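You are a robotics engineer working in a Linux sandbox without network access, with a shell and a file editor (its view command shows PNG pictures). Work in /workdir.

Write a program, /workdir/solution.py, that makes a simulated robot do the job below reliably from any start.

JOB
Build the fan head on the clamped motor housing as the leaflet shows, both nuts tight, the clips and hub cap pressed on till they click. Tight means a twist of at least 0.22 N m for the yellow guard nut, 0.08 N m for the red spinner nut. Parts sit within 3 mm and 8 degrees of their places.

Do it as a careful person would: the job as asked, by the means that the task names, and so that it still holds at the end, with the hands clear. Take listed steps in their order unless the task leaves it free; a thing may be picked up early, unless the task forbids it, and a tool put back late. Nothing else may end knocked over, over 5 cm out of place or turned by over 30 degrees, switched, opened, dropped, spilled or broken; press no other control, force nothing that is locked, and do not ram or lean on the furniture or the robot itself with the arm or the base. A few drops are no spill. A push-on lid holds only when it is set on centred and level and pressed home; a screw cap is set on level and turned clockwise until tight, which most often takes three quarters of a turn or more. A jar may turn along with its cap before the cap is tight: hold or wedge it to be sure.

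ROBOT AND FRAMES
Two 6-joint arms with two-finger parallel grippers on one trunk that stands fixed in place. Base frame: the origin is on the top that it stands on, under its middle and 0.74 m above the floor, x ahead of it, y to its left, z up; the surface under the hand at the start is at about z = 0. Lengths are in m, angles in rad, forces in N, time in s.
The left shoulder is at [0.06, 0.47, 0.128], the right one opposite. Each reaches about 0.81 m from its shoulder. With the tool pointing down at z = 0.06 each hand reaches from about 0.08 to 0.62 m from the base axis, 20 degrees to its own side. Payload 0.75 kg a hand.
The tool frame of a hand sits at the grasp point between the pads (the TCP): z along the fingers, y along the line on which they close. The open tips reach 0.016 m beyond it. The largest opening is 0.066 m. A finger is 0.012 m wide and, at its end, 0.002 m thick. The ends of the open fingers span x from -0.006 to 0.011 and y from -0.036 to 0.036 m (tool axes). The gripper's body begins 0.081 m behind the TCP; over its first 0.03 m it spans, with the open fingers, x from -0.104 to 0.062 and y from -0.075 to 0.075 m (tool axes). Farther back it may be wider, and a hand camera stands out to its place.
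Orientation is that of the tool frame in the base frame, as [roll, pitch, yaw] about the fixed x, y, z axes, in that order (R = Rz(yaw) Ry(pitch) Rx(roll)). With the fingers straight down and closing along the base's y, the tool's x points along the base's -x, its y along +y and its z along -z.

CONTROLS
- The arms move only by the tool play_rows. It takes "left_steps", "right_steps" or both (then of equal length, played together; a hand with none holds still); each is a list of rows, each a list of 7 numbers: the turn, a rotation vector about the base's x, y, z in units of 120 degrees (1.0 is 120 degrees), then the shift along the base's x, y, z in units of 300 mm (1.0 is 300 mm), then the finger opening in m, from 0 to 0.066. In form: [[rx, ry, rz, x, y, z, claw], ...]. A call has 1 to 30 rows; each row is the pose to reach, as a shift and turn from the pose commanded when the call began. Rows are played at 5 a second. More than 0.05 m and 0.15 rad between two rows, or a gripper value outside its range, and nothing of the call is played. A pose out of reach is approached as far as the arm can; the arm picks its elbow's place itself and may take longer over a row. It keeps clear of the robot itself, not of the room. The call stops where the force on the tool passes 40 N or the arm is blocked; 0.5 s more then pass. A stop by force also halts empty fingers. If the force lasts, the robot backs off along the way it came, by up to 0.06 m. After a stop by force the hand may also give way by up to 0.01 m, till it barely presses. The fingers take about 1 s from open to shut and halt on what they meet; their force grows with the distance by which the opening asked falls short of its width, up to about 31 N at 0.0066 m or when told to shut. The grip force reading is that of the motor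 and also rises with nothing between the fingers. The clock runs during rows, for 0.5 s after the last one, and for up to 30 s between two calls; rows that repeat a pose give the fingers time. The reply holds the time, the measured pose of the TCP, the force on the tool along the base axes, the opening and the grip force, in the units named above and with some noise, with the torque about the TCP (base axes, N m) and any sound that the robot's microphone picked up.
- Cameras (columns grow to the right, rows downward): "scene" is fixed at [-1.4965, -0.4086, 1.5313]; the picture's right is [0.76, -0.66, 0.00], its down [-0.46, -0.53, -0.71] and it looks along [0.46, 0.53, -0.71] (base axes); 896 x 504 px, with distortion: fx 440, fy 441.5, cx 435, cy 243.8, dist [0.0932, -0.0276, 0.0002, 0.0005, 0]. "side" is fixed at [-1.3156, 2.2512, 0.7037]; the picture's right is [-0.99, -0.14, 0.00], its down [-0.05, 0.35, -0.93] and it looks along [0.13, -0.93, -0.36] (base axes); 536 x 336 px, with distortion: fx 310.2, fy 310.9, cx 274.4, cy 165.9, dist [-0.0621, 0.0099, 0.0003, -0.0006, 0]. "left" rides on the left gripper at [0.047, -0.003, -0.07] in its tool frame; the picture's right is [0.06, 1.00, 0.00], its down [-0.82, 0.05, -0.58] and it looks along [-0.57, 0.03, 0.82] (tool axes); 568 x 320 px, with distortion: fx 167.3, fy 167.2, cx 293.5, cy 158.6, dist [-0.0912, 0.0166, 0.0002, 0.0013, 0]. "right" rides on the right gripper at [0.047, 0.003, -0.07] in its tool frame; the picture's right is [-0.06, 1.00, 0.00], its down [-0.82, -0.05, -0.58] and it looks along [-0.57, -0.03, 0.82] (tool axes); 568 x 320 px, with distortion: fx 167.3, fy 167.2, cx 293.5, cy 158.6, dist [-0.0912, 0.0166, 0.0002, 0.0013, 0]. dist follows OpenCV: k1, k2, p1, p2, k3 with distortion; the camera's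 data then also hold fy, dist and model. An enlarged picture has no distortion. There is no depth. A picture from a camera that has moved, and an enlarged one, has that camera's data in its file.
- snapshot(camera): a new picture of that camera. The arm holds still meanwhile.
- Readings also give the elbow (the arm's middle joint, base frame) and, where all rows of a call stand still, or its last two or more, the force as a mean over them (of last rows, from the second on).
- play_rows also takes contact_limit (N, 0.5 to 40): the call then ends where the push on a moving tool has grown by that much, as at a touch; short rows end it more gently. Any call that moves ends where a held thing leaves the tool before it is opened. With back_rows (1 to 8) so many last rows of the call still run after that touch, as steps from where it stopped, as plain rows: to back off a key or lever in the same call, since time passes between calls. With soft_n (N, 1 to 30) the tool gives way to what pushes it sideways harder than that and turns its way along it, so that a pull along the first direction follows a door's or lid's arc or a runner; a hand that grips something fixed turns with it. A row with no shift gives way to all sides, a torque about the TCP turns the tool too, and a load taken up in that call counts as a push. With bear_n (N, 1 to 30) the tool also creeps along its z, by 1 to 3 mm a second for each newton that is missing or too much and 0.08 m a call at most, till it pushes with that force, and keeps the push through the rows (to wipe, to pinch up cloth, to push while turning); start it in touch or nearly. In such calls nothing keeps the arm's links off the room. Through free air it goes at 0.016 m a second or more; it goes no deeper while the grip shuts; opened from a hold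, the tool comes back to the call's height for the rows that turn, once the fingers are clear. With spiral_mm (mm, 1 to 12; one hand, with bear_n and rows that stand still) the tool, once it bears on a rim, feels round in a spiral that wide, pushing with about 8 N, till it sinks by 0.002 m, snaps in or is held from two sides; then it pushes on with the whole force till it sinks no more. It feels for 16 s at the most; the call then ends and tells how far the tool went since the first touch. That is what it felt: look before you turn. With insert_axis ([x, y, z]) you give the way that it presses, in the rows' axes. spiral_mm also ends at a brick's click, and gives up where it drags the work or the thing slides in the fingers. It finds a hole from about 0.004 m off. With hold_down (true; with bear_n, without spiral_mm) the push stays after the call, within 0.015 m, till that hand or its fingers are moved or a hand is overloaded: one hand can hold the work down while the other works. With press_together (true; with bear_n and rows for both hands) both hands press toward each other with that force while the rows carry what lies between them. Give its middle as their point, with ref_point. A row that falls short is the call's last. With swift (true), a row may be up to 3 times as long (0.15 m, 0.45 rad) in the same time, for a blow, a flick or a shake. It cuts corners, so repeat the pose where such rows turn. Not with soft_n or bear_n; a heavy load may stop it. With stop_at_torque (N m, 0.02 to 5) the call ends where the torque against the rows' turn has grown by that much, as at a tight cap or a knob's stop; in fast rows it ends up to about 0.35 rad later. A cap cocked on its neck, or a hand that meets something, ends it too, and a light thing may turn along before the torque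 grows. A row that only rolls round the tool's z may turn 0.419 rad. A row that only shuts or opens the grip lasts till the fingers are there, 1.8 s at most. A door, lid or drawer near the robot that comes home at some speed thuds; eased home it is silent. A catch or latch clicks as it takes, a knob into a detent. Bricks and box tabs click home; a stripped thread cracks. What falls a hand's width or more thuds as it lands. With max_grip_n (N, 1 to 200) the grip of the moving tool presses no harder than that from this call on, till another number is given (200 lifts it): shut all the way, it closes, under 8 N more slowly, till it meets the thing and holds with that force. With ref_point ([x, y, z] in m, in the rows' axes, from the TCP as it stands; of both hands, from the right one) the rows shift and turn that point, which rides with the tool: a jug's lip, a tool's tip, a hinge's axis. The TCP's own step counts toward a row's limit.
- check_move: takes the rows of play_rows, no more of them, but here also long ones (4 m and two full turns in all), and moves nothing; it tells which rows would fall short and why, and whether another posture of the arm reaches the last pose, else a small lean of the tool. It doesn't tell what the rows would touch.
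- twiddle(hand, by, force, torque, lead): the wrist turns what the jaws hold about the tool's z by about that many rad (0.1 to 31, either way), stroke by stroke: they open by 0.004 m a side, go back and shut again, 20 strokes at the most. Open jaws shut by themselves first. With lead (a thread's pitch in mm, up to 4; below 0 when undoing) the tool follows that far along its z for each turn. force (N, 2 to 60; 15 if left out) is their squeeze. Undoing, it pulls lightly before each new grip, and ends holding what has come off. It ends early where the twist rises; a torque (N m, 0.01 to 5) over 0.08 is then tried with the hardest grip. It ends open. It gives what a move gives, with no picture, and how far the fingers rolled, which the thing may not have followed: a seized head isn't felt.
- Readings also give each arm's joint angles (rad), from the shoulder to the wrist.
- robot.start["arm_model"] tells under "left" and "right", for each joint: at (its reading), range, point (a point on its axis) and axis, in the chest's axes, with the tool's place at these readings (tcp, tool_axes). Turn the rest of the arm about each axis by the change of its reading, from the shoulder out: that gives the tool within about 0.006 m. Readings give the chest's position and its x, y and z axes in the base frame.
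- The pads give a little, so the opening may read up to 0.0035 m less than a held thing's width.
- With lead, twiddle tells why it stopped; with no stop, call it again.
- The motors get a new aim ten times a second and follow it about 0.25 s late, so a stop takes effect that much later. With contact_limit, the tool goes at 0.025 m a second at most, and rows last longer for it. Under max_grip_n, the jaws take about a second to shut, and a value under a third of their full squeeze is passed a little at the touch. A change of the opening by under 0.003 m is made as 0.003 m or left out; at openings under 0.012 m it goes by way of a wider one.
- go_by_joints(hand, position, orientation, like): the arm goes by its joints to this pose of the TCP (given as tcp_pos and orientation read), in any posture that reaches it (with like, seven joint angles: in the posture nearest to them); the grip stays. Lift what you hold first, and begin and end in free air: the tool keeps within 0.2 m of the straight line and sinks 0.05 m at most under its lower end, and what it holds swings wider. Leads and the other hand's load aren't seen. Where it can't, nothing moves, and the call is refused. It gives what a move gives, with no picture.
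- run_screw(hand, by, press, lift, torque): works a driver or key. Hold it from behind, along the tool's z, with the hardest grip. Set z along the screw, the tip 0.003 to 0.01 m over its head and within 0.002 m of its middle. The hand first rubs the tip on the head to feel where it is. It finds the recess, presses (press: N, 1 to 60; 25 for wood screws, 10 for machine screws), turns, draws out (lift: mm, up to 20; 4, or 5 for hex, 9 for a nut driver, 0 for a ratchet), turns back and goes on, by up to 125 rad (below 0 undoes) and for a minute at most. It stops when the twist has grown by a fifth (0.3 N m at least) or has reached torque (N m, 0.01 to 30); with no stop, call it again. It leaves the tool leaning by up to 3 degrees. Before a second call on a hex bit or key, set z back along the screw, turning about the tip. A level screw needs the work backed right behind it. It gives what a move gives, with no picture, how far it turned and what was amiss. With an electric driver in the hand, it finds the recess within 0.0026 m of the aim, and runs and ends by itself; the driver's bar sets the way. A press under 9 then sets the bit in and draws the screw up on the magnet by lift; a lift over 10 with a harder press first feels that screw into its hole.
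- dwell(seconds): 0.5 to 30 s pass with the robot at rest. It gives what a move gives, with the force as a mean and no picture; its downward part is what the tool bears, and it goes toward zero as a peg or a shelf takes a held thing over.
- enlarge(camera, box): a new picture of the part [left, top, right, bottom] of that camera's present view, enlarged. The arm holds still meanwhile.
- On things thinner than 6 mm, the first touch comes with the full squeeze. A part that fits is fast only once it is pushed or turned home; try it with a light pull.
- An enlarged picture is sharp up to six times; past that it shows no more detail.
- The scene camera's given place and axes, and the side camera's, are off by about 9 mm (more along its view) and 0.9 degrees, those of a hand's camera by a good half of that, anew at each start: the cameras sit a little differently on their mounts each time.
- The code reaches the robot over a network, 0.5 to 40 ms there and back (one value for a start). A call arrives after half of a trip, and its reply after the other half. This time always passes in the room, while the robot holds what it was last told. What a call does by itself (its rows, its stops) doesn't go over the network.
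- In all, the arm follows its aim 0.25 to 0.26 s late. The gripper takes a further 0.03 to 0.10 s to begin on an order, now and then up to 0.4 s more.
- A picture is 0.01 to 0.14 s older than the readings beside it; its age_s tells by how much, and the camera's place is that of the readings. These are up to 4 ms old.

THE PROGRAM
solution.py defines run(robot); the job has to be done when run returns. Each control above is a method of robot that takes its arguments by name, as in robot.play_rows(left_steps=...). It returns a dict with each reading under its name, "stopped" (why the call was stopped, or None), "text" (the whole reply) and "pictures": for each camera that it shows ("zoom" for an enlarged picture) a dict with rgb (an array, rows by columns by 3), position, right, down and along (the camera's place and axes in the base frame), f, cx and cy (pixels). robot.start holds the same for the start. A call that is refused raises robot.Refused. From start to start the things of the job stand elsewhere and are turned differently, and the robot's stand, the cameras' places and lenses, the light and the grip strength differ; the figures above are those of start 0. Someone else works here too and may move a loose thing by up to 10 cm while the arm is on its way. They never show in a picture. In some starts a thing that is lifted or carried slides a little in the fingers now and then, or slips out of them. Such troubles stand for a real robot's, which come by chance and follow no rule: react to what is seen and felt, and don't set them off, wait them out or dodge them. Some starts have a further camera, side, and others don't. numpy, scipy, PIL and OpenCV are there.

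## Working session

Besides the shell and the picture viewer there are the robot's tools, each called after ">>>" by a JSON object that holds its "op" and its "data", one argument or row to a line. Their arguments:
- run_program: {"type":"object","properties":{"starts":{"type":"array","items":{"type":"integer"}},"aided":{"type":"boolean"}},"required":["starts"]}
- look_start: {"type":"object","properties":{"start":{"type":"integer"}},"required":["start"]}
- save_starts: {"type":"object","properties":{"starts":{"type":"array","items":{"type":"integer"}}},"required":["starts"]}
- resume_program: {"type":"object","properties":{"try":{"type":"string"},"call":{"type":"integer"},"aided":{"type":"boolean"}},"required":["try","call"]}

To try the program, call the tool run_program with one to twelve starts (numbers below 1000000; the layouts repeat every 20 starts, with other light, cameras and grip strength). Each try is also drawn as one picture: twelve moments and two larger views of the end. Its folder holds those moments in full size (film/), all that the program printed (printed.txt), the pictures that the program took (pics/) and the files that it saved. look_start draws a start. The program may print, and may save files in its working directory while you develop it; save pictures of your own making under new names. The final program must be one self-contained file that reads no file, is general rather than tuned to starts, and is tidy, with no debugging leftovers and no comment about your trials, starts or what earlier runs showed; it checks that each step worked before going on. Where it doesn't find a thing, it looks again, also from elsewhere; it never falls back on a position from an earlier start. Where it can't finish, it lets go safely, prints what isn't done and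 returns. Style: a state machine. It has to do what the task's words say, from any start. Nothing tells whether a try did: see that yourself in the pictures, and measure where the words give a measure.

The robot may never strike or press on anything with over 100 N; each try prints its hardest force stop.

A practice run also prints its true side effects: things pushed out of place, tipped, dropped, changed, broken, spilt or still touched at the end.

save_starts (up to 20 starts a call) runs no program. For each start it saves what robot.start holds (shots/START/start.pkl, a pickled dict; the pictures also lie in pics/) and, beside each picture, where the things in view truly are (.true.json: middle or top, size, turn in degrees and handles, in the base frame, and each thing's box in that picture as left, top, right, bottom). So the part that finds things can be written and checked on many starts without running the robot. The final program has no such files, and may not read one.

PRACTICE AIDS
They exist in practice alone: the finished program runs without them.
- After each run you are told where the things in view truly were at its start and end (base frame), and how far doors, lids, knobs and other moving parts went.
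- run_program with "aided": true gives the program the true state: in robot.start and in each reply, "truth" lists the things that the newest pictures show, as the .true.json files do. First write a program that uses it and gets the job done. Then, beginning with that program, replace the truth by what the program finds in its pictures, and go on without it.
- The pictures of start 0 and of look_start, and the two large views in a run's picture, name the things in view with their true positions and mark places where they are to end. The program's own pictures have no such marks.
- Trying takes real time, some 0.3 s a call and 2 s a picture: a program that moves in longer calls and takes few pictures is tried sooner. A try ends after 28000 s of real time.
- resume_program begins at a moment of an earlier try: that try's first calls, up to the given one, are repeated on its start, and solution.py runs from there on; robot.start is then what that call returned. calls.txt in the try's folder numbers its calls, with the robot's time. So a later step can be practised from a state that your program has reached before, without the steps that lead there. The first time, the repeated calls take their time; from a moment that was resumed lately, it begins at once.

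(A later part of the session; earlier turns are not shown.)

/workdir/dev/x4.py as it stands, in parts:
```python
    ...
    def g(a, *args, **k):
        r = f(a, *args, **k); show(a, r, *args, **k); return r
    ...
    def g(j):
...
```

```bash
cd /workdir && for s in 22 43 146; do echo == $s; awk '/DROP/{f=1} f' runs/052_start$s/log.txt | grep -E "DROP|hunt|near|TROUBLE|MOVE|HOME" | cut -c1-200 | head -40; done
```

```text
== 22
[85 89] DROP fan motor at 61 mm row 7 15
[85 89] TROUBLE carry the right arm was stopped on its way
[90 97] near fan motor [369.9 -22.8 111. ] 0.50 60/121 mid [360.7 -32.7 121.3] z [-7.5 47.6 87.6] 14s
[93 113] hunt fan motor [399. -32.  82.] 0.60 39/141 mid [376.9 -28.8  76.5] z [-91.9   6.5  38.9] 13s
[94 113] hunt fan motor [537.  -5.  17.] 0.61 33/169 mid [542.7 -31.7  18.9] z [ -6.3 -99.   12.7] 8s
[95 113] hunt fan motor [363. -50.  82.] 0.77 27/151 mid [390.4 -40.1  32.5] z [ 96.9  14.5 -20. ] 10s
[96 113] hunt fan motor [ 540. -101.   17.] 0.81 56/153 mid [507.1 -64.5  81.9] z [ -1.3 100.   -0.8] 11s
[97 113] hunt fan motor [426. 157.  17.] 0.57 85/150 mid [404.3 163.1  17.2] z [-80.9  58.7   1.9] 12s
[99 174] near fan motor [507.4 -86.   82.1] 0.43 63/146 mid [524.  -97.2 107.9] z [ 65.1 -74.9  12.3] 16s
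[103 198] hunt fan motor [399. -32.  82.] 0.46 57/153 mid [423.2 -33.4  63.4] z [ 99.2  -6.1 -11. ] 12s
[104 198] hunt fan motor [540. -53.  17.] 0.69 57/153 mid [571.3 -51.9  42.6] z [93.   3.7 36.6] 12s
[105 198] hunt fan motor [420. 136.  47.] 0.58 89/153 mid [395.1 146.8  69.2] z [-88.3  32.9  33.6] 14s
[106 198] hunt fan motor [363. -50.  82.] 0.45 55/123 mid [386.4 -53.9 142.2] z [-0.8 99.5  9.7] 15s
[107 198] hunt fan motor [285. 112.  47.] 0.53 81/153 mid [311.3 109.7  78.8] z [46.7 78.1 41.5] 13s
[109 271] near fan motor [414.  139.7  62. ] 0.42 44/141 mid [403.1 144.4  50.2] z [-95.5 -29.4  -4.1] 13s
[112 287] hunt fan motor [540.  -8.  17.] 0.54 67/124 mid [540.1 -25.4  19.4] z [  5.6 -99.5  -8.5] 11s
[113 287] hunt fan motor [357. -41.  82.] 0.45 35/153 mid [368.7 -58.3  69.9] z [  5.6 -99.6   6.5] 9s
[114 287] hunt fan motor [396. -20.  82.] 0.58 34/100 mid [405.5 -21.9  59.9] z [ 83.5   0.4 -55.1] 11s
[115 287] hunt fan motor [360.   1.  82.] 0.53 77/195 mid [363.6  27.7  71.2] z [ 1.1 98.7 16. ] 11s
[116 287] hunt fan motor [429. 154.  17.] 0.51 59/116 mid [450.8 180.6 -30.8] z [ 57.5  67.4 -46.4] 14s
[118 350] near fan motor [538.9  -4.   21.2] 0.55 59/139 mid [546.8 -32.5  43. ] z [-47.3 -76.4  43.9] 14s
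[120 366] near fan motor [557.  -16.1  33.6] 0.87 39/153 mid [580.5 -24.5  12.8] z [ 66.1 -68.7 -30.2] 9s
[122 378] near fan motor [566.3  -9.8  19.3] 0.79 48/153 mid [579.3 -33.7  31. ] z [99.8  3.1  5.8] 8s
[125 390] hunt fan motor [537.  -8.  17.] 0.54 82/153 mid [540.  -27.1  18.3] z [ 19.  -96.3 -19.1] 13s
[126 390] hunt fan motor [432. 160.  17.] 0.49 58/119 mid [458.8 188.8 -22.6] z [ 67.9  69.7 -23.1] 14s
[127 390] hunt fan motor [408. 133.  47.] 0.52 78/150 mid [392.8 167.1  39.3] z [-40.   90.2  16.3] 13s
[128 390] hunt fan motor [375. -44.  82.] 1.00 29/128 mid [413.1 -34.5  34. ] z [ 90.1  19.5 -38.6] 7s
[129 390] hunt fan motor [330. -35.  82.] 0.42 59/141 mid [321.4 -50.7  92.6] z [-30.8 -88.8  34. ] 15s
[132 461] near fan motor [393.7 -38.7  42.3] 0.84 36/153 mid [372.3 -20.4  44.7] z [-34.8  89.9  26.7] 6s
[135 475] near fan motor [379.8 -39.7  38.9] 0.67 22/150 mid [384.2 -54.5  66.2] z [ 36.4 -88.   30.6] 4s
[137 482] near fan motor [379.8 -39.7  38.9] 0.53 39/190 mid [386.2   5.1  56.4] z [16.8 98.5 -4.9] 5s
[140 492] hunt fan motor [252.  10.  17.] 0.81 124/153 mid [226.5   7.2  17. ] z [-98.9  11.8  -9.1] 13s
[142 510] near fan motor [247.7   4.7  19. ] 0.75 101/135 mid [228.6  11.6   9.8] z [-99.9   5.4   0.2] 15s
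[144 528] near fan motor [250.   10.4   9.8] 0.72 132/183 mid [228.5  11.7  10.3] z [-99.8   5.9   0.2] 15s
[146 548] near fan motor [250.   10.4   9.8] 0.77 124/184 mid [234.3   7.1  -1. ] z [-98.3  -4.2 -17.9] 15s
[146 548] MOVE fan motor left effort 12.3 from [266.6   9.4  10.4] to seat lean 0.62 
[175 621] HOME fan motor [ 0.2 -0.3 -0.4] [ 6.9 -9.6]
[175 621] MOVE red spinner nut left effort 7.6 from [485.5  20.4   0. ] to [140.  -0.] lean -0.30 
[193 654] MOVE blue guard clip right effort 5.9 from [ 450.3 -109.4   -0. ] to [ 460. -360.] lean 0.00 
[211 691] MOVE blue guard clip right effort 6.5 from [279.9  69.   -0. ] to [ 420. -280.] lean -0.15 
== 43
[76 84] DROP fan motor at 20 mm row 15 22
[76 84] TROUBLE carry the left arm was stopped on its way
[81 91] near fan motor [304.3  30.4 111.2] 0.62 45/72 mid [302.8  32.9  92.6] z [-5.8 18.2 98.2] 10s
[83 104] near fan motor [302.5  33.9  98. ] 0.54 39/72 mid [283.1  38.6 140.3] z [-32.1  21.3  92.3] 12s
[85 121] near fan motor [302.5  33.9  98. ] 0.61 43/72 mid [308.5  39.6  89.2] z [ 3.5 31.6 94.8] 9s
[88 133] hunt fan motor [531. 109.  17.] 0.57 56/147 mid [532.1  87.7  25.7] z [  -0.9 -100.     2.1] 10s
[89 133] hunt fan motor [336.  40.  82.] 0.40 49/121 mid [301.5  46.7 110.1] z [-90.6  -2.9  42.3] 15s
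[90 133] hunt fan motor [300.  58.  82.] 0.72 33/154 mid [319.9  50.   36. ] z [ 99.  -13.9   1.6] 9s
[91 133] hunt fan motor [456. 319.  44.] 0.38 30/135 mid [473.1 336.4  21.5] z [-63.  -63.5  44.7] 15s
[92 133] hunt fan motor [528. -71.  17.] 0.61 72/119 mid [529.6 -62.8  61.1] z [ 70.2 -64.8 -29.6] 13s
[92 133] TROUBLE choose the left arm cannot reach a place on its way
[92 133] TROUBLE choose no hand can take the fan motor to its seat
[96 204] hunt fan motor [540.  94.  47.] 0.53 73/153 mid [542.   64.   50.3] z [ 58.6 -72.  -37.3] 13s
[97 204] hunt fan motor [567. 100.  82.] 0.53 32/118 mid [591.4 111.8  89.1] z [ 74.4  65.4 -13.9] 9s
[98 204] hunt fan motor [585.  97. 117.] 0.48 60/133 mid [589.4  60.6 131.8] z [-17.9 -97.7  11.5] 14s
[99 204] hunt fan motor [480. 280.  44.] 0.44 52/126 mid [485.9 290.1  43.9] z [-47.3 -74.   47.8] 13s
[100 204] hunt fan motor [327.  37.  82.] 0.84 27/110 mid [302.9  73.4  40. ] z [-45.4  67.3 -58.3] 8s
[102 268] near fan motor [312.7  58.9  52.6] 0.90 18/140 mid [336.4  33.2  10.6] z [ 95.1  -8.5 -29.9] 6s
[105 283] near fan motor [315.9  35.   17.1] 0.70 47/169 mid [324.1  52.6  12.4] z [13.  93.4 33.2] 5s
[107 291] near fan motor [321.3  32.5   5.2] 0.57 37/132 mid [337.5  56.9  45.8] z [13.4 86.1 49.1] 6s
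[110 303] hunt fan motor [543.  88.  47.] 0.72 39/141 mid [572.1 113.6  52.7] z [66.  74.7  7.5] 8s
[111 303] hunt fan motor [567.  91.  82.] 0.52 40/128 mid [587.5 104.2  99.8] z [ 57.5  80.2 -16.3] 11s
[112 303] hunt fan motor [585.  88. 117.] 1.00 19/32 mid [592.2 107.9  96.8] z [ 36.3  76.6 -53. ] 9s
[112 303] TROUBLE choose the right arm has no free way
== 146
[80 88] DROP fan motor at 166 mm row 7 18
[80 88] TROUBLE carry the left arm was stopped on its way
[86 94] hunt fan motor [363. 379.  17.] 0.63 107/186 mid [361.9 356.7   9.9] z [ -7.5 -99.7   0.1] 16s
[87 94] hunt fan motor [354. 340.  44.] 0.47 34/72 mid [361.7 352.5   6.4] z [-18.7 -37.7  90.7] 13s
[88 94] hunt fan motor [450. 373.  44.] 0.36 45/126 mid [452.  387.5  29. ] z [-59.7 -61.4  51.7] 14s
[89 94] hunt fan motor [333.  58.  82.] 0.53 48/153 mid [329.5  56.5 120.1] z [  1.7 -91.6  40. ] 12s
[90 94] hunt fan motor [294.  73.  82.] 0.84 36/153 mid [309.5  37.4  55.4] z [  4.4 -90.1  43.2] 8s
[92 164] near fan motor [363.5 378.2   9.8] 0.78 104/134 mid [362.1 358.6   9. ] z [ -7.1 -99.7  -1.1] 16s
[94 183] near fan motor [363.6 380.1   9.2] 0.81 148/183 mid [361.2 359.8   6.1] z [ -8.4 -99.3  -8.7] 16s
[96 203] near fan motor [363.  381.1   8. ] 0.78 145/185 mid [362.6 357.4   9.7] z [ -7.2 -99.7   0.2] 16s
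[96 203] MOVE fan motor left effort 14.1 from [364.9 396.2  10.4] to [340. 240.] lean 0.82 
[113 252] MOVE fan motor left effort 2.2 from [340.2 240.3  -0.1] to seat lean 0.00 
[137 290] HOME fan motor [-0.  -0.3  0.1] [ 8.6 -1.6]
[137 290] MOVE blue guard clip left effort 6.7 from [430.1   3.8  -0. ] to [380. 280.] lean -0.15 
[153 316] MOVE blue guard clip left effort 6.0 from [468.4  73.9  -0. ] to [420. 360.] lean -0.15 
[170 346] MOVE blue guard clip left effort 9.9 from [385.  21.  -0.] to [380. 200.] lean 0.15 
[187 376] MOVE grey rear guard left effort 0.0 from [170.  163.1  -0.1] to seat lean 0.00 
[198 398] DROP grey rear guard at 46 mm row 12 20
[198 398] TROUBLE carry the left arm was stopped on its way
[203 406] near grey rear guard [304.2  36.7  98. ] 0.33 58/221 mid [322.9  26.3  53.1] z [86.9  6.3 49. ] 12s
[206 420] hunt grey rear guard [252. 202.  50.] 1.00 129/232 mid [257.3 206.5  21.7] z [  1.2  -1.3 100. ] 12s
[208 435] near grey rear guard [257.2 206.5  19.7] 1.00 183/232 mid [257.  206.2  22.2] z [  0.1  -0.3 100. ] 13s
[210 452] near grey rear guard [257.  206.2  20.2] 0.99 193/221 mid [257.9 206.5  21.9] z [  0.1   0.3 100. ] 13s
[212 470] near grey rear guard [257.9 206.5  19.9] 0.99 192/222 mid [257.2 207.   22.2] z [  0.1   0.3 100. ] 13s
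[212 470] MOVE grey rear guard left effort 0.1 from [257.4 206.5   0. ] to seat lean 0.00 
[237 523] HOME grey rear guard [-0.8  0.5 -0.8] [-0.7 -2.1]
[237 523] MOVE yellow guard nut left effort 0.0 from [478.3 413.4   0. ] to seat lean 0.00 
[296 660] HOME yellow guard nut [ 1.1 -0.1  0.1] [ 3.3 -1.3]
[296 660] MOVE teal rotor left effort 0.9 from [520.4 267.7   0. ] to seat lean 0.00 
[307 680] DROP teal rotor at 55 mm row 15 23
[307 680] TROUBLE carry the left arm was stopped on its way
[312 687] near teal rotor [304.4  36.4 118.7] 0.41 54/133 mid [300.9  44.2 117.5] z [ 7.8 37.4 92.4] 13s
[315 702] hunt teal rotor [474. 295.   8.] 0.45 56/136 mid [475.6 294.3   5.2] z [-8.2 11.8 99. ] 14s
[316 702] hunt teal rotor [453. 283.  38.] 0.46 58/136 mid [478.9 295.3  -1. ] z [-5.1 22.2 97.4] 13s
[317 702] hunt teal rotor [423. 286.  73.] 0.46 58/136 mid [476.8 294.    1.7] z [-3.6 23.4 97.2] 14s
[318 702] hunt teal rotor [414. 244.  73.] 0.45 53/136 mid [446.1 274.2  46.3] z [ 4.1 10.4 99.4] 13s
[319 702] hunt teal rotor [435. 247.  38.] 0.49 61/136 mid [478.  295.    0.6] z [-4.9 22.3 97.3] 14s
[321 774] near teal rotor [478.1 294.6  -1. ] 0.42 56/134 mid [474.  292.2   6.7] z [-7.9 12.6 98.9] 13s
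[324 791] hunt teal rotor [531.  64.  73.] 0.41 41/128 mid [542.9  63.9  63.6] z [ 46.7 -58.2  66.6] 13s
[325 791] hunt teal rotor [ 237. -113.  108.] 0.45 56/137 mid [ 229.5 -117.2  101.4] z [ 33.8 -28.   89.9] 13s
```

View /workdir/runs/052_start22/film.png

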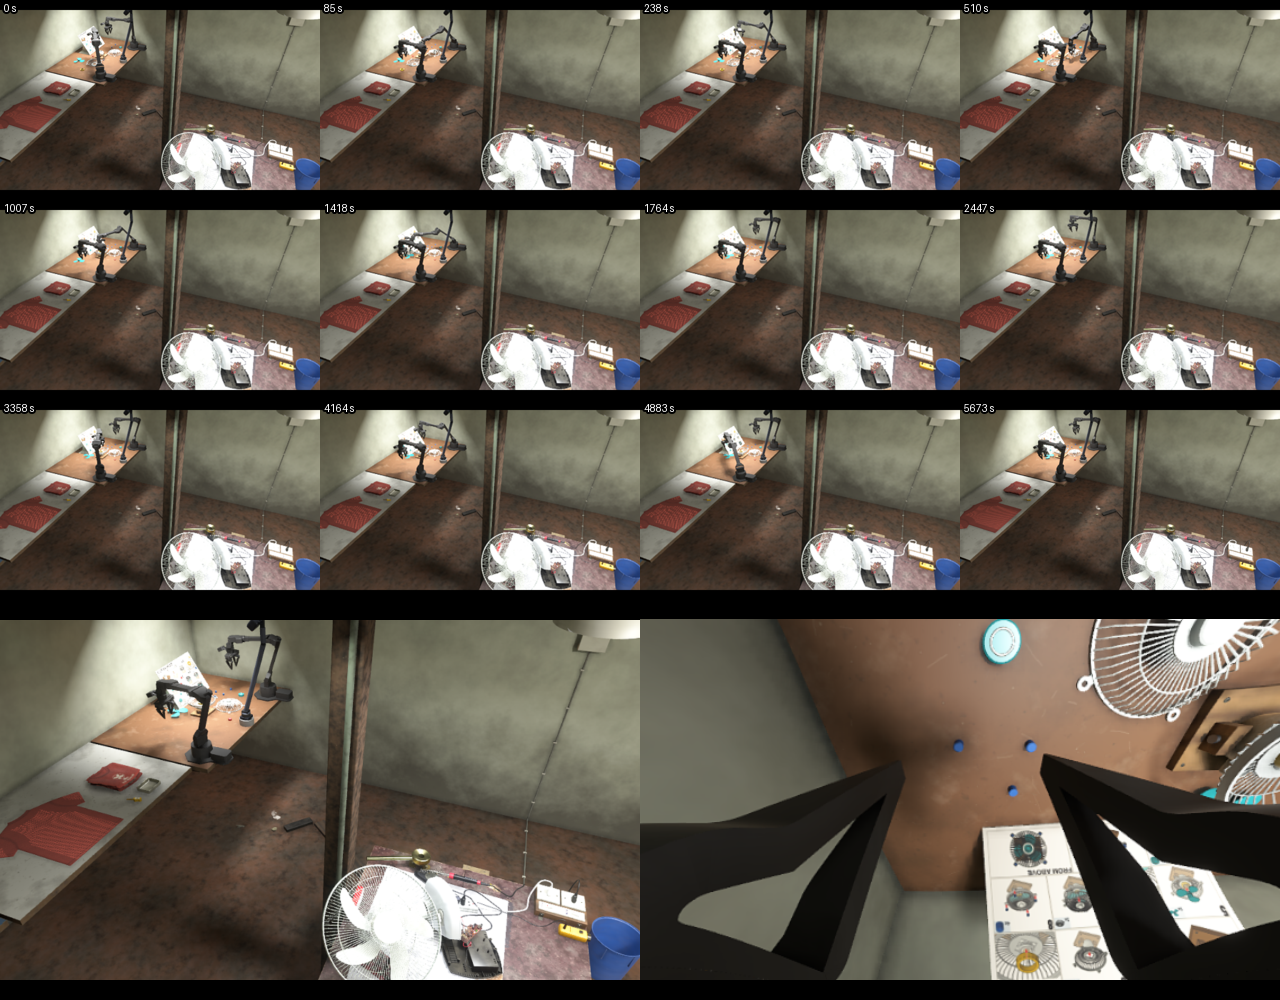

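```bash
cd /workdir && ls runs/052_start146 | grep -E "hunt|near" | tr '\n' ' ' | cut -c1-900; echo; awk '/DROP teal/{f=1} f' runs/052_start22/log.txt | grep -E "DROP|hunt|near|TROUBLE|MOVE|HOME" | cut -c1-150 | head -24; cat dev/grid.py
```

```text
s086_hunt.jpg s086_hunt.pkl s087_hunt.jpg s087_hunt.pkl s088_hunt.jpg s088_hunt.pkl s089_hunt.jpg s089_hunt.pkl s090_hunt.jpg s090_hunt.pkl s092_hunt.jpg s092_hunt.pkl s094_hunt.jpg s094_hunt.pkl s096_hunt.jpg s096_hunt.pkl s203_hunt.jpg s203_hunt.pkl s206_hunt.jpg s206_hunt.pkl s208_hunt.jpg s208_hunt.pkl s210_hunt.jpg s210_hunt.pkl s212_hunt.jpg s212_hunt.pkl s312_hunt.jpg s312_hunt.pkl s315_hunt.jpg s315_hunt.pkl s316_hunt.jpg s316_hunt.pkl s317_hunt.jpg s317_hunt.pkl s318_hunt.jpg s318_hunt.pkl s319_hunt.jpg s319_hunt.pkl s321_hunt.jpg s321_hunt.pkl s324_hunt.jpg s324_hunt.pkl s325_hunt.jpg s325_hunt.pkl s326_hunt.jpg s326_hunt.pkl s327_hunt.jpg s327_hunt.pkl s328_hunt.jpg s328_hunt.pkl s331_hunt.jpg s331_hunt.pkl s332_hunt.jpg s332_hunt.pkl s333_hunt.jpg s333_hunt.pkl s334_hunt.jpg s334_hunt.pkl s335_hunt.jpg s335_hunt.pkl s338_hunt.jpg s338_hunt.pkl s339_hunt.jpg s339_hunt.pkl s340

[370 1084] DROP teal rotor at 39 mm row 16 23
[370 1084] TROUBLE carry the left arm was stopped on its way
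[375 1091] near teal rotor [369.4 -22.7 118.2] 0.49 49/136 mid [367.1  -4.9  93.2] z [ -5.2 -63.5  77.1] 14s
[379 1114] hunt teal rotor [537.  52.   8.] 0.42 58/137 mid [537.1  61.4   0.8] z [ -0.9 -17.9  98.4] 14s
[380 1114] hunt teal rotor [516.  37.  38.] 0.43 57/137 mid [528.4  50.2  14.6] z [-5.5 28.3 95.7] 15s
[381 1114] hunt teal rotor [495.  22.  73.] 0.43 59/136 mid [477.9  31.2  63.7] z [-16.1  33.9  92.7] 15s
[382 1114] hunt teal rotor [498.   4. 108.] 0.48 63/137 mid [525.8  48.6  17.9] z [-2.9 28.6 95.8] 14s
[383 1114] hunt teal rotor [456.  31. 108.] 0.48 66/137 mid [475.7  30.4  66.6] z [-15.2  32.5  93.4] 14s
[385 1191] near teal rotor [476.   29.8  65. ] 0.56 74/137 mid [534.2  59.8   1.6] z [ 15.9 -20.1  96.7] 14s
[387 1210] near teal rotor [533.9  60.1  -0.1] 0.50 48/135 mid [529.2  56.1   4.1] z [17.5 27.6 94.5] 14s
[389 1227] near teal rotor [533.9  60.1  -0.1] 0.45 54/135 mid [535.2  65.1  -2.8] z [ -4.3 -21.1  97.7] 14s
[392 1245] hunt teal rotor [537.  58.   8.] 0.46 62/136 mid [539.9  69.5 -11.6] z [ -4.3 -23.3  97.2] 14s
[393 1245] hunt teal rotor [525.  43.  38.] 0.48 61/136 mid [531.3  54.1  10.6] z [ 2.8 18.9 98.2] 14s
[394 1245] hunt teal rotor [531.  -2. 108.] 0.50 62/135 mid [526.3  44.5  24.6] z [ 0.7 35.3 93.6] 15s
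[395 1245] hunt teal rotor [501.   1.  73.] 0.48 61/136 mid [527.4  46.4  21.8] z [-0.4 33.1 94.4] 14s
[396 1245] hunt teal rotor [537.  19.  73.] 0.51 65/137 mid [530.3  50.2  14.8] z [-3.2 29.3 95.6] 14s
[398 1323] near teal rotor [530.3  49.7  13.2] 0.44 55/137 mid [536.   60.2  -2.2] z [ 12.7 -23.6  96.3] 15s
[401 1341] hunt teal rotor [534.  55.   8.] 0.46 64/138 mid [537.8  61.4  -0.9] z [ 12.9 -23.3  96.4] 14s
[402 1341] hunt teal rotor [513.  49.  38.] 0.47 65/137 mid [539.2  61.4  -1.9] z [  5.6 -20.4  97.7] 14s
[403 1341] hunt teal rotor [483.  43.  73.] 0.41 57/138 mid [512.   49.3  33. ] z [-5.5 26.5 96.3] 15s
[404 1341] hunt teal rotor [444.  70. 108.] 0.39 48/135 mid [433.   49.4 103.7] z [40.  -4.1 91.6] 15s
[405 1341] hunt teal rotor [483.  31. 108.] 0.42 58/137 mid [529.1  54.5  12.3] z [-7.8 16.3 98.4] 15s
[407 1418] near teal rotor [539.1  61.7  -3.6] 0.46 52/135 mid [522.8  45.3  25.8] z [ 0.6 10.7 99.4] 15s
[410 1437] hunt teal rotor [537.  55.   8.] 0.41 55/138 mid [542.9  58.7  -0.7] z [-8.6 22.4 97.1] 14s
import sys,cv2,numpy as np
# usage: grid.py out cols scale [rot] files...
out=sys.argv[1];cols=int(sys.argv[2]);sc=float(sys.argv[3]);fs=sys.argv[4:]
rot=False
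if fs[0]=='rot':rot=True;fs=fs[1:]
ims=[]
for f in fs:
    a=cv2.imread(f)
    if rot:a=cv2.rotate(a,cv2.ROTATE_180)
    a=cv2.resize(a,None,fx=sc,fy=sc,interpolation=cv2.INTER_CUBIC if sc>1 else cv2.INTER_AREA)
    cv2.putText(a,f.split('/')[-1][:-4],(3,14),0,0.5,(0,255,255),1);ims.append(a)
h=max(a.shape[0] for a in ims);w=max(a.shape[1] for a in ims)
n=(len(ims)+cols-1)//cols
G=np.zeros((n*h,cols*w,3),np.uint8)
for i,a in enumerate(ims):G[i//cols*h:i//cols*h+a.shape[0],i%cols*w:i%cols*w+a.shape[1]]=a
cv2.imwrite(out,G)
```

```bash
cd /workdir && cat src/b_shapes.py
```

```text
# ---------------------------------------------------------------- shapes
# Each shape draws, in its own frame (origin under its middle, z up), the edges that an eye sees of it.
# An edge's kind names what its inner side has more of than its outer side; 'any' contrast will do for some.

class Outline:
    def __init__(self, eye):
        self.eye = eye
        self.pieces = []

    def add(self, points, along, outward, kind, seen=True):
        size = points.shape
        self.pieces.append((points, np.broadcast_to(along, size), np.broadcast_to(outward, size),
                            np.full(size[0], kind, object), np.broadcast_to(seen, size[0])))

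    def ring(self, radius, z, kind, half=None, at=(0.0, 0.0), count=40, hole=False, where=None):
        """A level circle; `half` keeps only its 'near' or its 'far' side."""
        angles = (np.arange(count) + 0.5) * 2 * math.pi / count
        radial = np.c_[np.cos(angles), np.sin(angles), np.zeros(count)]
        points = radial * radius + [at[0], at[1], z]
        sight = self.eye - points
        facing = np.sum(sight * radial, 1) / np.linalg.norm(sight, axis=1)
        seen = {None: True, 'near': facing > 0.08, 'far': facing < -0.01}[half]
        if where is not None:
            seen = seen & where(angles)
        outward = radial - UP * (half == 'near')
        self.add(points, np.cross(UP, radial), -outward if hole else outward, kind, seen)

    def line(self, first, second, outward, kind, count=8, seen=True):
        first, second = np.array(first, float), np.array(second, float)
        share = (np.arange(count)[:, None] + 0.5) / count
        self.add(first + share * (second - first), (second - first) / length(second - first), outward, kind, seen)

    def flanks(self, radius, low, high, kind, at=(0.0, 0.0), count=6):
        """The two side edges of an upright cylinder."""
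        away = self.eye[:2] - at
        spread = math.acos(min(1.0, radius / max(length(away), 1e-6)))
        steep = length(away) - radius > 0.15 * abs(self.eye[2] - high)
        for side in (-1, 1):
            radial = heading(math.atan2(away[1], away[0]) + side * spread)
            foot = radial * radius + [at[0], at[1], 0]
            self.line(foot + UP * low, foot + UP * high, radial, kind, count, steep)

    def drum(self, radius, height, kind, bevel=0.0):
        """The silhouette of a standing cylinder with a bevelled top edge."""
        self.ring(radius, height - bevel, kind, 'far')
        self.ring(radius, 0.0, kind, 'near')
        self.flanks(radius, 0.001, height - bevel - 0.001, kind)

    def arrays(self):
        return [np.concatenate(column) for column in zip(*self.pieces)]


def around(count, distance, angle, radius, low, high):
    """Upright cylinders, evenly spaced on a circle."""
    return [(*heading(angle + 2 * math.pi * i / count)[:2] * distance, radius, low, high) for i in range(count)]


def behind_cylinders(cylinders, eye, points, margin=0.0):
    """Which points lie behind one of the upright cylinders; all in the cylinders' frame."""
    hidden = np.zeros(len(points), bool)
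    sight = eye - points
    rise = np.where(np.abs(sight[:, 2]) < 1e-6, 1e-6, sight[:, 2])
    for x, y, radius, low, high in cylinders:
        ends = (np.array([[low - margin], [high + margin]]) - points[:, 2]) / rise
        first, last = np.maximum(ends.min(0), 0), np.minimum(ends.max(0), 1)
        offset = points[:, :2] - [x, y]
        nearest = -np.sum(offset * sight[:, :2], 1) / (np.sum(sight[:, :2] ** 2, 1) + 1e-12)
        gap = offset + np.clip(nearest, first, last)[:, None] * sight[:, :2]
        hidden |= (first < last) & (np.linalg.norm(gap, axis=1) < radius + margin)
    return hidden


def behind_block(faces, eye, points, margin=0.0):
    """Which points lie behind a convex block, whose faces are given as outward normal and distance."""
    faces = np.array(faces, float)
    pace = (points - eye) @ faces[:, :3].T + 1e-12
    meets = (faces[:, 3] + margin - faces[:, :3] @ eye) / pace
    return np.where(pace < 0, meets, 0).max(1) < np.where(pace > 0, meets, 1).min(1)


class Cue:
    """What gives a shape away from afar: a colour at some height, in rings (inner, outer, weight) round its middle."""

    def __init__(self, kind, height, *rings):
        self.kind, self.height, self.rings = kind, height, rings

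    def stencil(self, x, y):
        radius = np.hypot(x, y)
        return [((inner <= radius) & (radius < outer), weight) for inner, outer, weight in self.rings]


class StripCue(Cue):
    """The same for a straight edge across x: the rings are strips, and the ends count, too."""

    def __init__(self, kind, half, *strips):
        super().__init__(kind, 0.0, *strips)
        self.half = half

    def stencil(self, x, y):
        areas = [((near <= x) & (x < far) & (np.abs(y) < self.half), weight) for near, far, weight in self.rings]
        return areas + [((0 <= x) & (x < 0.02) & (np.abs(y - side * (self.half + 0.025)) < 0.015), -0.3) for side in (-1, 1)]


class Fall:
    """A way in which a part may lie after a fall: its cue then, and between which angles it is tilted."""

    def __init__(self, cue, least, most):
        self.cue = cue
        tilts = np.sqrt(np.linspace(least ** 2, most ** 2, 60))
        self.attitudes = [turn(heading(2.4 * i) * tilt) @ turn(UP * 1.85 * i) for i, tilt in enumerate(tilts)]


class Hold:
    """How a part is gripped: its width there, how low the finger tips may go, and how high they touch it."""

    def __init__(self, width, floor, depth, spare=0.012, out=0.0, sag=0.008):
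        self.width, self.floor, self.depth = width, floor, depth
        self.out, self.sag = out, sag       # how far off its middle it is gripped, and how far it may then droop
        self.opening = min(width + spare, 0.066)


class Fit:
    """How a part goes on its base. `z`, `out` and `yaw` give its seat there, to within `play`. The other heights are
    above that seat: it is lowered from `clear`, meets its mate at `mouth`, and comes to `rest` before it is fastened."""

    def __init__(self, z, mouth, clear=0.0, rest=0.0, out=0.0, yaw=0.0, play=0.0007, thread=None, snaps=False):
        self.z, self.out, self.yaw, self.play = z, out, yaw, play
        self.mouth, self.clear, self.rest = mouth, max(mouth, clear), rest
        self.thread, self.snaps = thread, snaps


class Thread:
    """A nut's pitch, and the twists as the wrist reads them: that end its run, that will do, and that is aimed at."""

    def __init__(self, pitch, snug, enough, aim):
        self.pitch, self.snug, self.enough, self.aim = pitch, snug, enough, aim


class Shape:
    period = None   # turn about z after which it looks the same; None if it is round
    solids = ()     # upright cylinders (x, y, radius, low, high) that hide its own edges
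    bulk = ()       # upright cylinders that enclose it
    keyed = None    # turn about z after which it fits its seat again; None if it fits at any turn
    fit = None
    rough = 0.00015     # how far its true edges stray from the drawn ones
    sure = 0.65         # the share of its edges that has to fit for it to be known by them
    falls = ()          # for what is heavy enough to slip out of a grip; the upright way first

    def turns(self):
        """Turns about z that stand for all the ways it can look while it is upright."""
        count = math.ceil((self.period or 0) / 0.36) or 1
        return [(self.period or 0) * (i - count // 2) / count for i in range(count)]

    def hide(self, eye, points, margin=0.0):
        """Which of the points, given in its frame, lie behind it."""
        return behind_cylinders(self.solids or self.bulk, eye, points, margin)

    def distance(self, points):
        """How far each of the points, given in its frame, is from it."""
        x, y, radius, low, high = np.array(self.bulk).T[:, :, None]
        aside = np.sqrt((points[:, 0] - x) ** 2 + (points[:, 1] - y) ** 2) - radius
        return box_distance(aside, np.maximum(points[:, 2] - high, low - points[:, 2])).min(0)


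class Housing(Shape):
    name = 'motor housing'
    period = math.pi
    board_x, board_y, board_z = 0.0596, 0.0697, 0.0133
    radius, shoulder = 0.0356, 0.0688
    bore, neck, top = 0.0153, 0.0188, 0.0857
    size = 0.085
    cue = Cue('pale', shoulder, (0, 0.034, 1), (0.048, 0.062, -1))
    solids = ([(0, 0, 0.034, 0.045, 0.071), (0, 0, 0.032, 0.015, 0.045), (0, 0, 0.0185, 0.073, 0.086), (0.040, 0, 0.018, 0.030, 0.058)]
              + [(x, y, 0.013, 0.015, 0.042) for x in (-0.01, 0.01) for y in (-0.044, 0.044)])
    bulk = [(0, 0, radius, 0, 0.072), (0, 0, neck, 0, top), (0.036, 0, 0.02, 0.028, 0.06)]
    clamp = (0.018, 0.057, 0.042)

    def distance(self, points):
        boxes = [box_distance(*(np.abs(points) - half).T) for half in ((self.board_x, self.board_y, self.board_z), self.clamp)]
        return np.min([*boxes, super().distance(points)], 0)

    def draw(self, out):
        x, y, z = self.board_x, self.board_y, self.board_z
        for side in (-1, 1):
            out.line((side * x, -y, z), (side * x, y, z), (side, 0, 0), 'bright', 20)
            out.line((-x, side * y, z), (x, side * y, z), (0, side, 0), 'bright', 20)
        out.ring(self.radius, self.shoulder, 'white', 'far', count=56, where=lambda a: np.cos(a) < 0.85)
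        out.ring(self.radius, self.shoulder, 'white', 'near', count=40, where=lambda a: np.cos(a) < 0.85)
        out.ring(self.bore, self.top, 'white', hole=True, count=32)


class RearGuard(Shape):
    name = 'grey rear guard'
    period = keyed = math.pi / 2
    plate, plate_z, hole = 0.041, 0.0036, 0.0206
    rim_in, rim_out, rim_z = 0.0922, 0.0966, 0.0307
    tab_end, tab_half, tab_z = 0.1159, 0.0089, 0.0302
    pin_ring, pin_radius, pin_top, top = 0.107, 0.003, 0.044, 0.044
    size, sure = 0.118, 0.78
    cue = Cue('pale', 0.02, (0, 0.016, -0.3), (0.026, 0.098, 1.6), (0.106, 0.125, -1.3))
    falls = [Fall(cue, 0.0, 0.6)]
    bulk = ([(0, 0, rim_out, 0, rim_z)] + around(4, pin_ring, math.pi / 4, 0.011, 0.026, tab_z)
            + around(4, pin_ring, math.pi / 4, pin_radius, tab_z, pin_top))
    hold = Hold(rim_out - rim_in, 0.0205, 0.009, out=(rim_in + rim_out) / 2, sag=0.12)
    fit = Fit(0.070, 0.0157, clear=0.0555)

    def hide(self, eye, points, margin=0.0):
        """The plate hides what lies under it, but for its hole."""
        share = (self.plate_z - points[:, 2:]) / (eye[2] - points[:, 2:] + 1e-12)
        crossing = points + share * (eye - points)
        return ((share[:, 0] > 0) & (np.hypot(crossing[:, 0], crossing[:, 1]) < self.plate + margin)
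                & (np.abs(crossing[:, :2]).max(1) > self.hole - margin))

    def draw(self, out):
        def between_tabs(angles):
            return np.abs(wrap(angles - math.pi / 4, math.pi / 2)) > 0.14
        out.ring(self.rim_out, self.rim_z, 'white', 'far', count=96, where=between_tabs)
        out.ring(self.rim_out, self.rim_z, 'white', 'near', count=64, where=between_tabs)
        out.ring(self.rim_in, self.rim_z, 'white', count=64, hole=True)
        for quarter in range(4):
            normal, side = heading(quarter * math.pi / 2), heading((quarter + 1) * math.pi / 2)
            middle = normal * self.hole + UP * self.plate_z
            out.line(middle - side * 0.018, middle + side * 0.018, -normal, 'white', 8)
            radial, across = heading((quarter + 0.5) * math.pi / 2), heading((quarter + 1.5) * math.pi / 2)
            root, end = radial * (self.rim_out + 0.003) + UP * self.tab_z, radial * self.tab_end + UP * self.tab_z
            out.line(end - across * 0.007, end + across * 0.007, radial, 'white', 4)
            for sign in (-1, 1):
                edge = sign * across * self.tab_half
                out.line(root + edge, end + edge - radial * 0.001, sign * across, 'white', 5)


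class FrontGuard(Shape):
    name = 'white front guard'
    period = keyed = math.pi / 2
    rim_out, rim_z, rim_low = 0.0966, 0.0059, 0.0053
    eye_ring, eye_out, eye_in, eye_z = 0.107, 0.009, 0.0036, 0.0036
    boss, boss_low, boss_edge, top = 0.0168, 0.040, 0.049, 0.051
    size, sure = 0.117, 0.78
    cue = Cue('pale', 0.02, (0, 0.025, 0.3), (0.026, 0.094, 1.0), (0.106, 0.125, -1.3))
    falls = [Fall(cue, 0.0, 0.75)]
    solids = ((0, 0, 0.085, 0.008, 0.022), (0, 0, 0.06, 0.022, 0.036), (0, 0, 0.0165, 0.042, 0.050))
    bulk = ([(0, 0, rim_out, 0, 0.012), (0, 0, 0.093, 0, 0.022), (0, 0, 0.084, 0, 0.030), (0, 0, 0.068, 0, 0.037),
             (0, 0, 0.045, 0, boss_low), (0, 0, boss, 0, top)] + around(4, eye_ring, math.pi / 4, eye_out, 0, eye_z))
    hold = Hold(2 * boss, 0.0425, 0.006)
    fit = Fit(0.031, 0.013, clear=0.031)

    def draw(self, out):
        def between_eyes(angles):
            return np.abs(wrap(angles - math.pi / 4, math.pi / 2)) > 0.1
        out.ring(self.rim_out, self.rim_z, 'white', 'far', count=80, where=between_eyes)
        out.ring(self.rim_out, self.rim_low, 'white', 'near', count=80, where=between_eyes)
        out.ring(self.boss, self.boss_edge, 'white', 'near', count=32)
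        for quarter in range(4):
            angle = (quarter + 0.5) * math.pi / 2
            at = heading(angle)[:2] * self.eye_ring
            out.ring(self.eye_out, self.eye_z, 'white', at=at, count=16, where=lambda a: np.cos(a - angle) > -0.6)
            out.ring(self.eye_in, self.eye_z, 'white', at=at, count=10, hole=True)


class Pin(Shape):
    """A pin of the rear guard in an eye of the front guard; its origin is on the eye, and its x points outward."""
    name = 'guard pin'
    period = 2 * math.pi
    size, top, tab_end, tab_half, tab_top, tab_low = 0.01, 0.0094, 0.009, 0.0091, -0.0048, -0.0078
    eye_in, eye_out, eye_low, rough = 0.0038, 0.009, -0.004, 0.00025
    solids = ((0, 0, 0.0026, 0.0003, top), (0, 0, 0.0084, -0.0035, -0.0005))
    fit = Fit(0.035, 0.0, out=RearGuard.pin_ring, play=0.0018)

    def draw(self, out):
        out.ring(self.eye_out, 0.0, 'any', count=36, where=lambda a: np.cos(a) > -0.6)
        out.ring(self.eye_out, self.eye_low, 'any', 'near', count=36, where=lambda a: np.cos(a) > -0.6)
        out.ring(self.eye_in, 0.0, 'white', count=14, hole=True)
        x, y = self.tab_end, self.tab_half
        z = self.tab_low if out.eye[0] > x else self.tab_top
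        out.line((x, -0.007, z), (x, 0.007, z), (1, 0, 0), 'any', 10)
        for side in (-1, 1):
            z = self.tab_low if side * out.eye[1] > y else self.tab_top
            out.line((-0.002, side * y, z), (0.007, side * y, z), (0, side, 0), 'any', 6)


class Motor(Shape):
    name = 'fan motor'
    period = keyed = math.pi
    radius, flat, body_top, bevel, foot, foot_inset = 0.014, 0.0111, 0.0371, 0.001, 0.0051, 0.0002
    collar, collar_top = 0.008, 0.0472
    shaft, top = 0.003, 0.077
    size = 0.014
    cue = Cue('brass', 0.044, (0, 0.008, 1), (0.013, 0.022, -1))
    falls = [Fall(cue, 0.0, 0.6), Fall(Cue('pale', 0.017, (0, 0.013, 1), (0.026, 0.036, -1)), 1.3, 1.6)]
    solids = ((0, 0, 0.0072, 0.039, 0.0465), (0, 0, 0.0025, 0.047, 0.077), (0, 0, 0.0102, 0.001, 0.035))
    bulk = [(0, 0, radius, 0, top)]     # wide all the way up, lest the shaft pass between the points of a hull
    hold = Hold(2 * collar, 0.0395, 0.007)
    fit = Fit(0.0485, 0.0372, yaw=math.pi / 2)

    def draw(self, out):
        half = None if out.eye[2] > self.collar_top else 'near'
        out.ring(self.collar, self.collar_top, 'any', half, count=28)
        if half is None:
            out.ring(self.collar, self.body_top, 'brass', 'near', count=24)
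        out.flanks(self.collar, self.body_top + 0.001, self.collar_top - 0.001, 'any', count=5)
        out.flanks(self.shaft, self.collar_top + 0.001, self.collar_top + 0.014, 'any', count=8)
        self.section(out, 0.0, self.body_top - self.bevel, 'any', half)
        self.section(out, 0.0, self.foot, 'dark', 'near', hole=True)
        self.section(out, self.foot_inset, 0.0, 'dark', 'near')
        if out.eye[2] < self.collar_top + 0.6 * length(out.eye[:2]):
            self.side_view(out)

    def side_view(self, out):
        across = np.cross(UP, out.eye) / length(out.eye[:2])
        y = np.clip(across[1] * self.radius, -self.flat, self.flat)
        corner = np.array([math.copysign(math.sqrt(self.radius ** 2 - y ** 2), across[0]), y, 0])
        for side in (-1, 1):
            out.line(side * corner + UP * 0.001, side * corner + UP * (self.body_top - 0.002), side * across, 'any', 16)
        out.flanks(self.shaft, self.collar_top + 0.015, self.top - 0.001, 'any', count=8)

    def section(self, out, inset, z, kind, half, hole=False):
        """The outline of the body: a circle with two flats."""
        out.ring(self.radius - inset, z, kind, half, count=48, hole=hole, where=lambda a: np.abs(np.sin(a)) < 0.74)
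        for side in (-1, 1):
            y, outward = side * (self.flat - inset), np.array([0, side, -(half == 'near')])
            out.line((-0.0075, y, z), (0.0075, y, z), -outward if hole else outward, kind, 10,
                     half is None or side * (out.eye[1] - y) > 0.01)


class GuardNut(Shape):
    name = 'yellow guard nut'
    radius, bore, top, bevel, crown = 0.0263, 0.0195, 0.0121, 0.0007, 0.0255
    size, rough = radius, 0.0003
    cue = Cue('yellow', 0.008, (0, 0.012, -0.5), (0.018, 0.027, 1), (0.033, 0.042, -0.5))
    bulk = [(0, 0, radius, 0, top)]
    hold = Hold(2 * radius, 0.0045, 0.007, spare=0.014)
    fit = Fit(0.0738, 0.0119, clear=0.0517, rest=0.008, thread=Thread(0.0025, 0.15, 0.3, 0.42))

    def draw(self, out):
        out.drum(self.radius, self.top, 'yellow', self.bevel)
        out.ring(self.bore, self.top, 'yellow', 'near', hole=True, where=lambda a: self.sees_through(out.eye, a, 1))
        out.ring(self.bore, 0.0, 'yellow', 'far', hole=True, where=lambda a: self.sees_through(out.eye, a, 0))
        out.ring(self.bore, self.top, 'bright', 'far', hole=True)

    def sees_through(self, eye, angles, level):
        points = np.c_[np.cos(angles) * self.bore, np.sin(angles) * self.bore, np.full(len(angles), level * self.top)]
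        sight = eye - points
        other = points + sight * (1 - 2 * level) * self.top / sight[:, 2:]
        return np.linalg.norm(other[:, :2], axis=1) < self.bore - 0.001


class Rotor(Shape):
    name = 'teal rotor'
    period = 2 * math.pi / 3
    hub, bore, top, bevel = 0.0159, 0.00315, 0.01936, 0.00165
    blade = np.array([[17.5, 12.6, 10.1], [29.4, 24.0, 10.5], [42.8, 38.2, 10.0], [52.9, 42.1, 9.4], [64.1, 38.3, 8.1],
                      [73.6, 26.1, 6.7], [77.3, 8.7, 5.2], [73.3, -7.5, 3.6], [65.2, -17.0, 2.7], [54.6, -21.6, 2.3],
                      [39.5, -20.6, 1.9], [18.7, -12.4, 1.8]]) / 1000
    size = 0.079
    cue = Cue('teal', 0.008, (0, 0.016, 0.5), (0.035, 0.072, 1.0), (0.083, 0.1, -1.5))
    falls = [Fall(cue, 0.0, 0.6)]
    solids = ((0, 0, 0.0135, 0.001, 0.018),)
    bulk = [(0, 0, hub, 0, top)] + around(3, 0.05, 0.2, 0.032, 0, 0.0105)
    hold = Hold(2 * hub, 0.0120, 0.0065)
    fit = Fit(0.0472, 0.0298)

    def draw(self, out):
        out.ring(self.bore, self.top, 'bright', hole=True, count=24)
        out.ring(self.hub, self.top - self.bevel, 'bright', 'near', count=32)
        for third in range(3):
            corners = self.blade @ turn(UP * third * self.period).T
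            for first, second in zip(corners, corners[1:]):
                out.line(first, second, np.cross(UP, second - first) / length(second - first), 'teal', 3)


class SpinnerNut(Shape):
    name = 'red spinner nut'
    radius, top, bevel = 0.0121, 0.015, 0.0034
    size, rough = radius, 0.0004
    cue = Cue('red', 0.009, (0, 0.011, 1), (0.018, 0.027, -1))
    bulk = [(0, 0, radius, 0, top)]
    hold = Hold(2 * radius, 0.0035, 0.008)
    fit = Fit(0.0203, 0.0095, rest=0.0053, thread=Thread(0.00125, 0.08, 0.13, 0.2))

    def draw(self, out):
        out.drum(self.radius, self.top, 'red', self.bevel)


class Clip(Shape):
    name = 'blue guard clip'
    radius, top, bevel, crown = 0.00745, 0.014, 0.0015, 0.006
    size = radius
    cue = Cue('blue', 0.008, (0, 0.007, 1), (0.014, 0.022, -1))
    bulk = [(0, 0, radius, 0, top)]
    hold = Hold(2 * radius, 0.004, 0.008)
    fit = Fit(0.0, 0.009, rest=0.002, play=0.0018, snaps=True)

    def draw(self, out):
        out.drum(self.radius, self.top, 'blue', self.bevel)
        out.ring(self.radius, self.top - self.bevel, 'any', count=24)
        out.ring(self.crown, self.top, 'any', count=20)


class HubCap(Shape):
    name = 'teal hub cap'
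    radius, top, bevel = 0.0214, 0.0144, 0.0015
    badge_in, badge_out, badge_z = 0.0109, 0.0140, 0.0144
    size = radius
    cue = Cue('teal', 0.009, (0, 0.02, 1), (0.028, 0.04, -2))
    bulk = [(0, 0, radius, 0, top)]
    hold = Hold(2 * radius, 0.004, 0.008)
    fit = Fit(0.0402, 0.0108, rest=0.0018, snaps=True)

    def draw(self, out):
        out.drum(self.radius, self.top, 'teal', self.bevel)
        out.ring(self.badge_in, self.badge_z, 'teal', count=24)
        out.ring(self.badge_out, self.badge_z, 'teal', count=24, hole=True)


class Leaflet(Shape):
    """The card leans back along its x; its origin is the middle of its foot."""
    name = 'leaflet'
    period = 0.6
    half, top, slant, prop = 0.21, 0.265, 0.45, 0.193
    size, rough, sure = 0.25, 0.001, 0.82
    cue = StripCue('pale', half, (0.002, 0.07, 1), (-0.04, -0.002, -1))

    def draw(self, out):
        crest = np.array([self.top * math.tan(self.slant), 0, self.top])
        left = np.array([0, self.half, 0])
        out.line(-left, left, -crest, 'white', 40)
        out.line(crest - left, crest + left, crest, 'white', 16)
        for side in (-1, 1):
            out.line(side * left, side * left + crest * 0.25, side * left, 'white', 10)
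            out.line(side * left + crest * 0.25, side * left + crest, side * left, 'white', 10)

    def hide(self, eye, points, margin=0.0):
        faces = [(-math.cos(self.slant), 0, math.sin(self.slant), 0), (1, 0, 0, self.prop),
                 (0, 1, 0, self.half), (0, -1, 0, self.half), (0, 0, 1, self.top)]
        return behind_block(faces, eye, points, margin)

    def distance(self, points):
        x, y, z = points.T
        before = z * math.sin(self.slant) - x * math.cos(self.slant)
        return box_distance(np.maximum(before, x - self.prop), np.abs(y) - self.half, z - self.top)


class Stand(Shape):
    """The robot's own mast and the feet of its arms."""
    size = top = 0.6
    bulk = [(0, 0, 0.016, 0, top), (0, 0, 0.036, 0, 0.1), (0, 0, 0.053, 0, 0.045), (0.06, 0.47, 0.07, 0, 0.15), (0.06, -0.47, 0.07, 0, 0.15)]


class Fingers(Shape):
    """The two finger ends, in the tool's frame."""
    name = 'fingers'
    period = math.pi
    tip, near, far, gap, thickness = 0.016, 0.0087, -0.0010, -0.00016, 0.002
    middle = (near + far) / 2
    back_x, back_y, outer_x, outer_y = -0.362, 0.101, 0.198, 0.442     # slopes of the edges away from the tip

    def __init__(self, opening):
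        self.opening = opening

    def draw(self, out):
        for side in (-1, 1):
            inner = side * (self.opening / 2 + self.gap)
            near, far = np.array([self.near, inner, self.tip]), np.array([self.far, inner, self.tip])
            corner = near + [0, side * self.thickness, 0]
            back = np.array([self.back_x, side * self.back_y, -1])
            outer = np.array([self.outer_x, side * self.outer_y, -1])
            out.line(near - [0.001, 0, 0], far + [0.001, 0, 0], UP, 'dark', 8)
            out.line(far + back * 0.002, far + back * 0.030, (-1, 0, 0), 'dark', 14)
            out.line(corner + outer * 0.001, corner + outer * 0.022, (0, side, 0), 'dark', 14)

    def hide(self, eye, points, margin=0.0006):
        hidden = np.zeros(len(points), bool)
        half = self.opening / 2
        for side in (-1, 1):
            finger = np.array([(0, 0, 1, 0), (-1, 0, -self.back_x, -self.far), (1, 0, self.outer_x, self.near),
                               (0, -side, -self.back_y, -half), (0, side, self.outer_y, half + self.thickness)])
            finger[:, 3] += finger[:, 2] * self.tip
            carriage = [(1, 0, 0, 0.021), (0, 0, 1, -0.034), (0, -side, 0, -half - 0.012)]
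            hidden |= behind_block(finger, eye, points, margin) | behind_block(carriage, eye, points, margin)
        return hidden

    def hull(self):
        """Points all over the fingers, the gripper's body and the wrist."""
        points = []
        for rise in (0, 0.004, 0.008, 0.013, 0.019, 0.026, 0.034, 0.044, 0.056, 0.07, 0.085):
            for x in np.linspace(self.far + self.back_x * rise, self.near + self.outer_x * rise, 3):
                for y in (0, min(self.thickness + self.outer_y * rise, 0.075 - self.opening / 2)):
                    points += [(x, side * (self.opening / 2 + y), self.tip - rise) for side in (-1, 1)]
        points += [(x, y, z) for x in np.linspace(-0.104, 0.062, 10) for y in np.linspace(-0.075, 0.075, 9)
                   for z in (-0.081, -0.125) if z > -0.1 or x in (-0.104, 0.062) or abs(y) == 0.075]
        points += [(x, y, -0.062) for x in (0.035, 0.066) for y in (-0.022, 0.022)]
        points += [(x, y, -0.21) for x in (-0.045, 0.045) for y in (-0.045, 0.045)]
        return np.array(points)
```

```bash
cd /workdir && python3 dev/grid.py /tmp/g.jpg 3 0.6 runs/052_start146/s312_hunt.jpg runs/052_start146/s315_hunt.jpg runs/052_start146/s321_hunt.jpg runs/052_start22/s375_hunt.jpg runs/052_start22/s379_hunt.jpg runs/052_start22/s385_hunt.jpg; python3 -c "
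import cv2; print(cv2.imread('/tmp/g.jpg').shape)"
```

```text
(382, 1023, 3)
```

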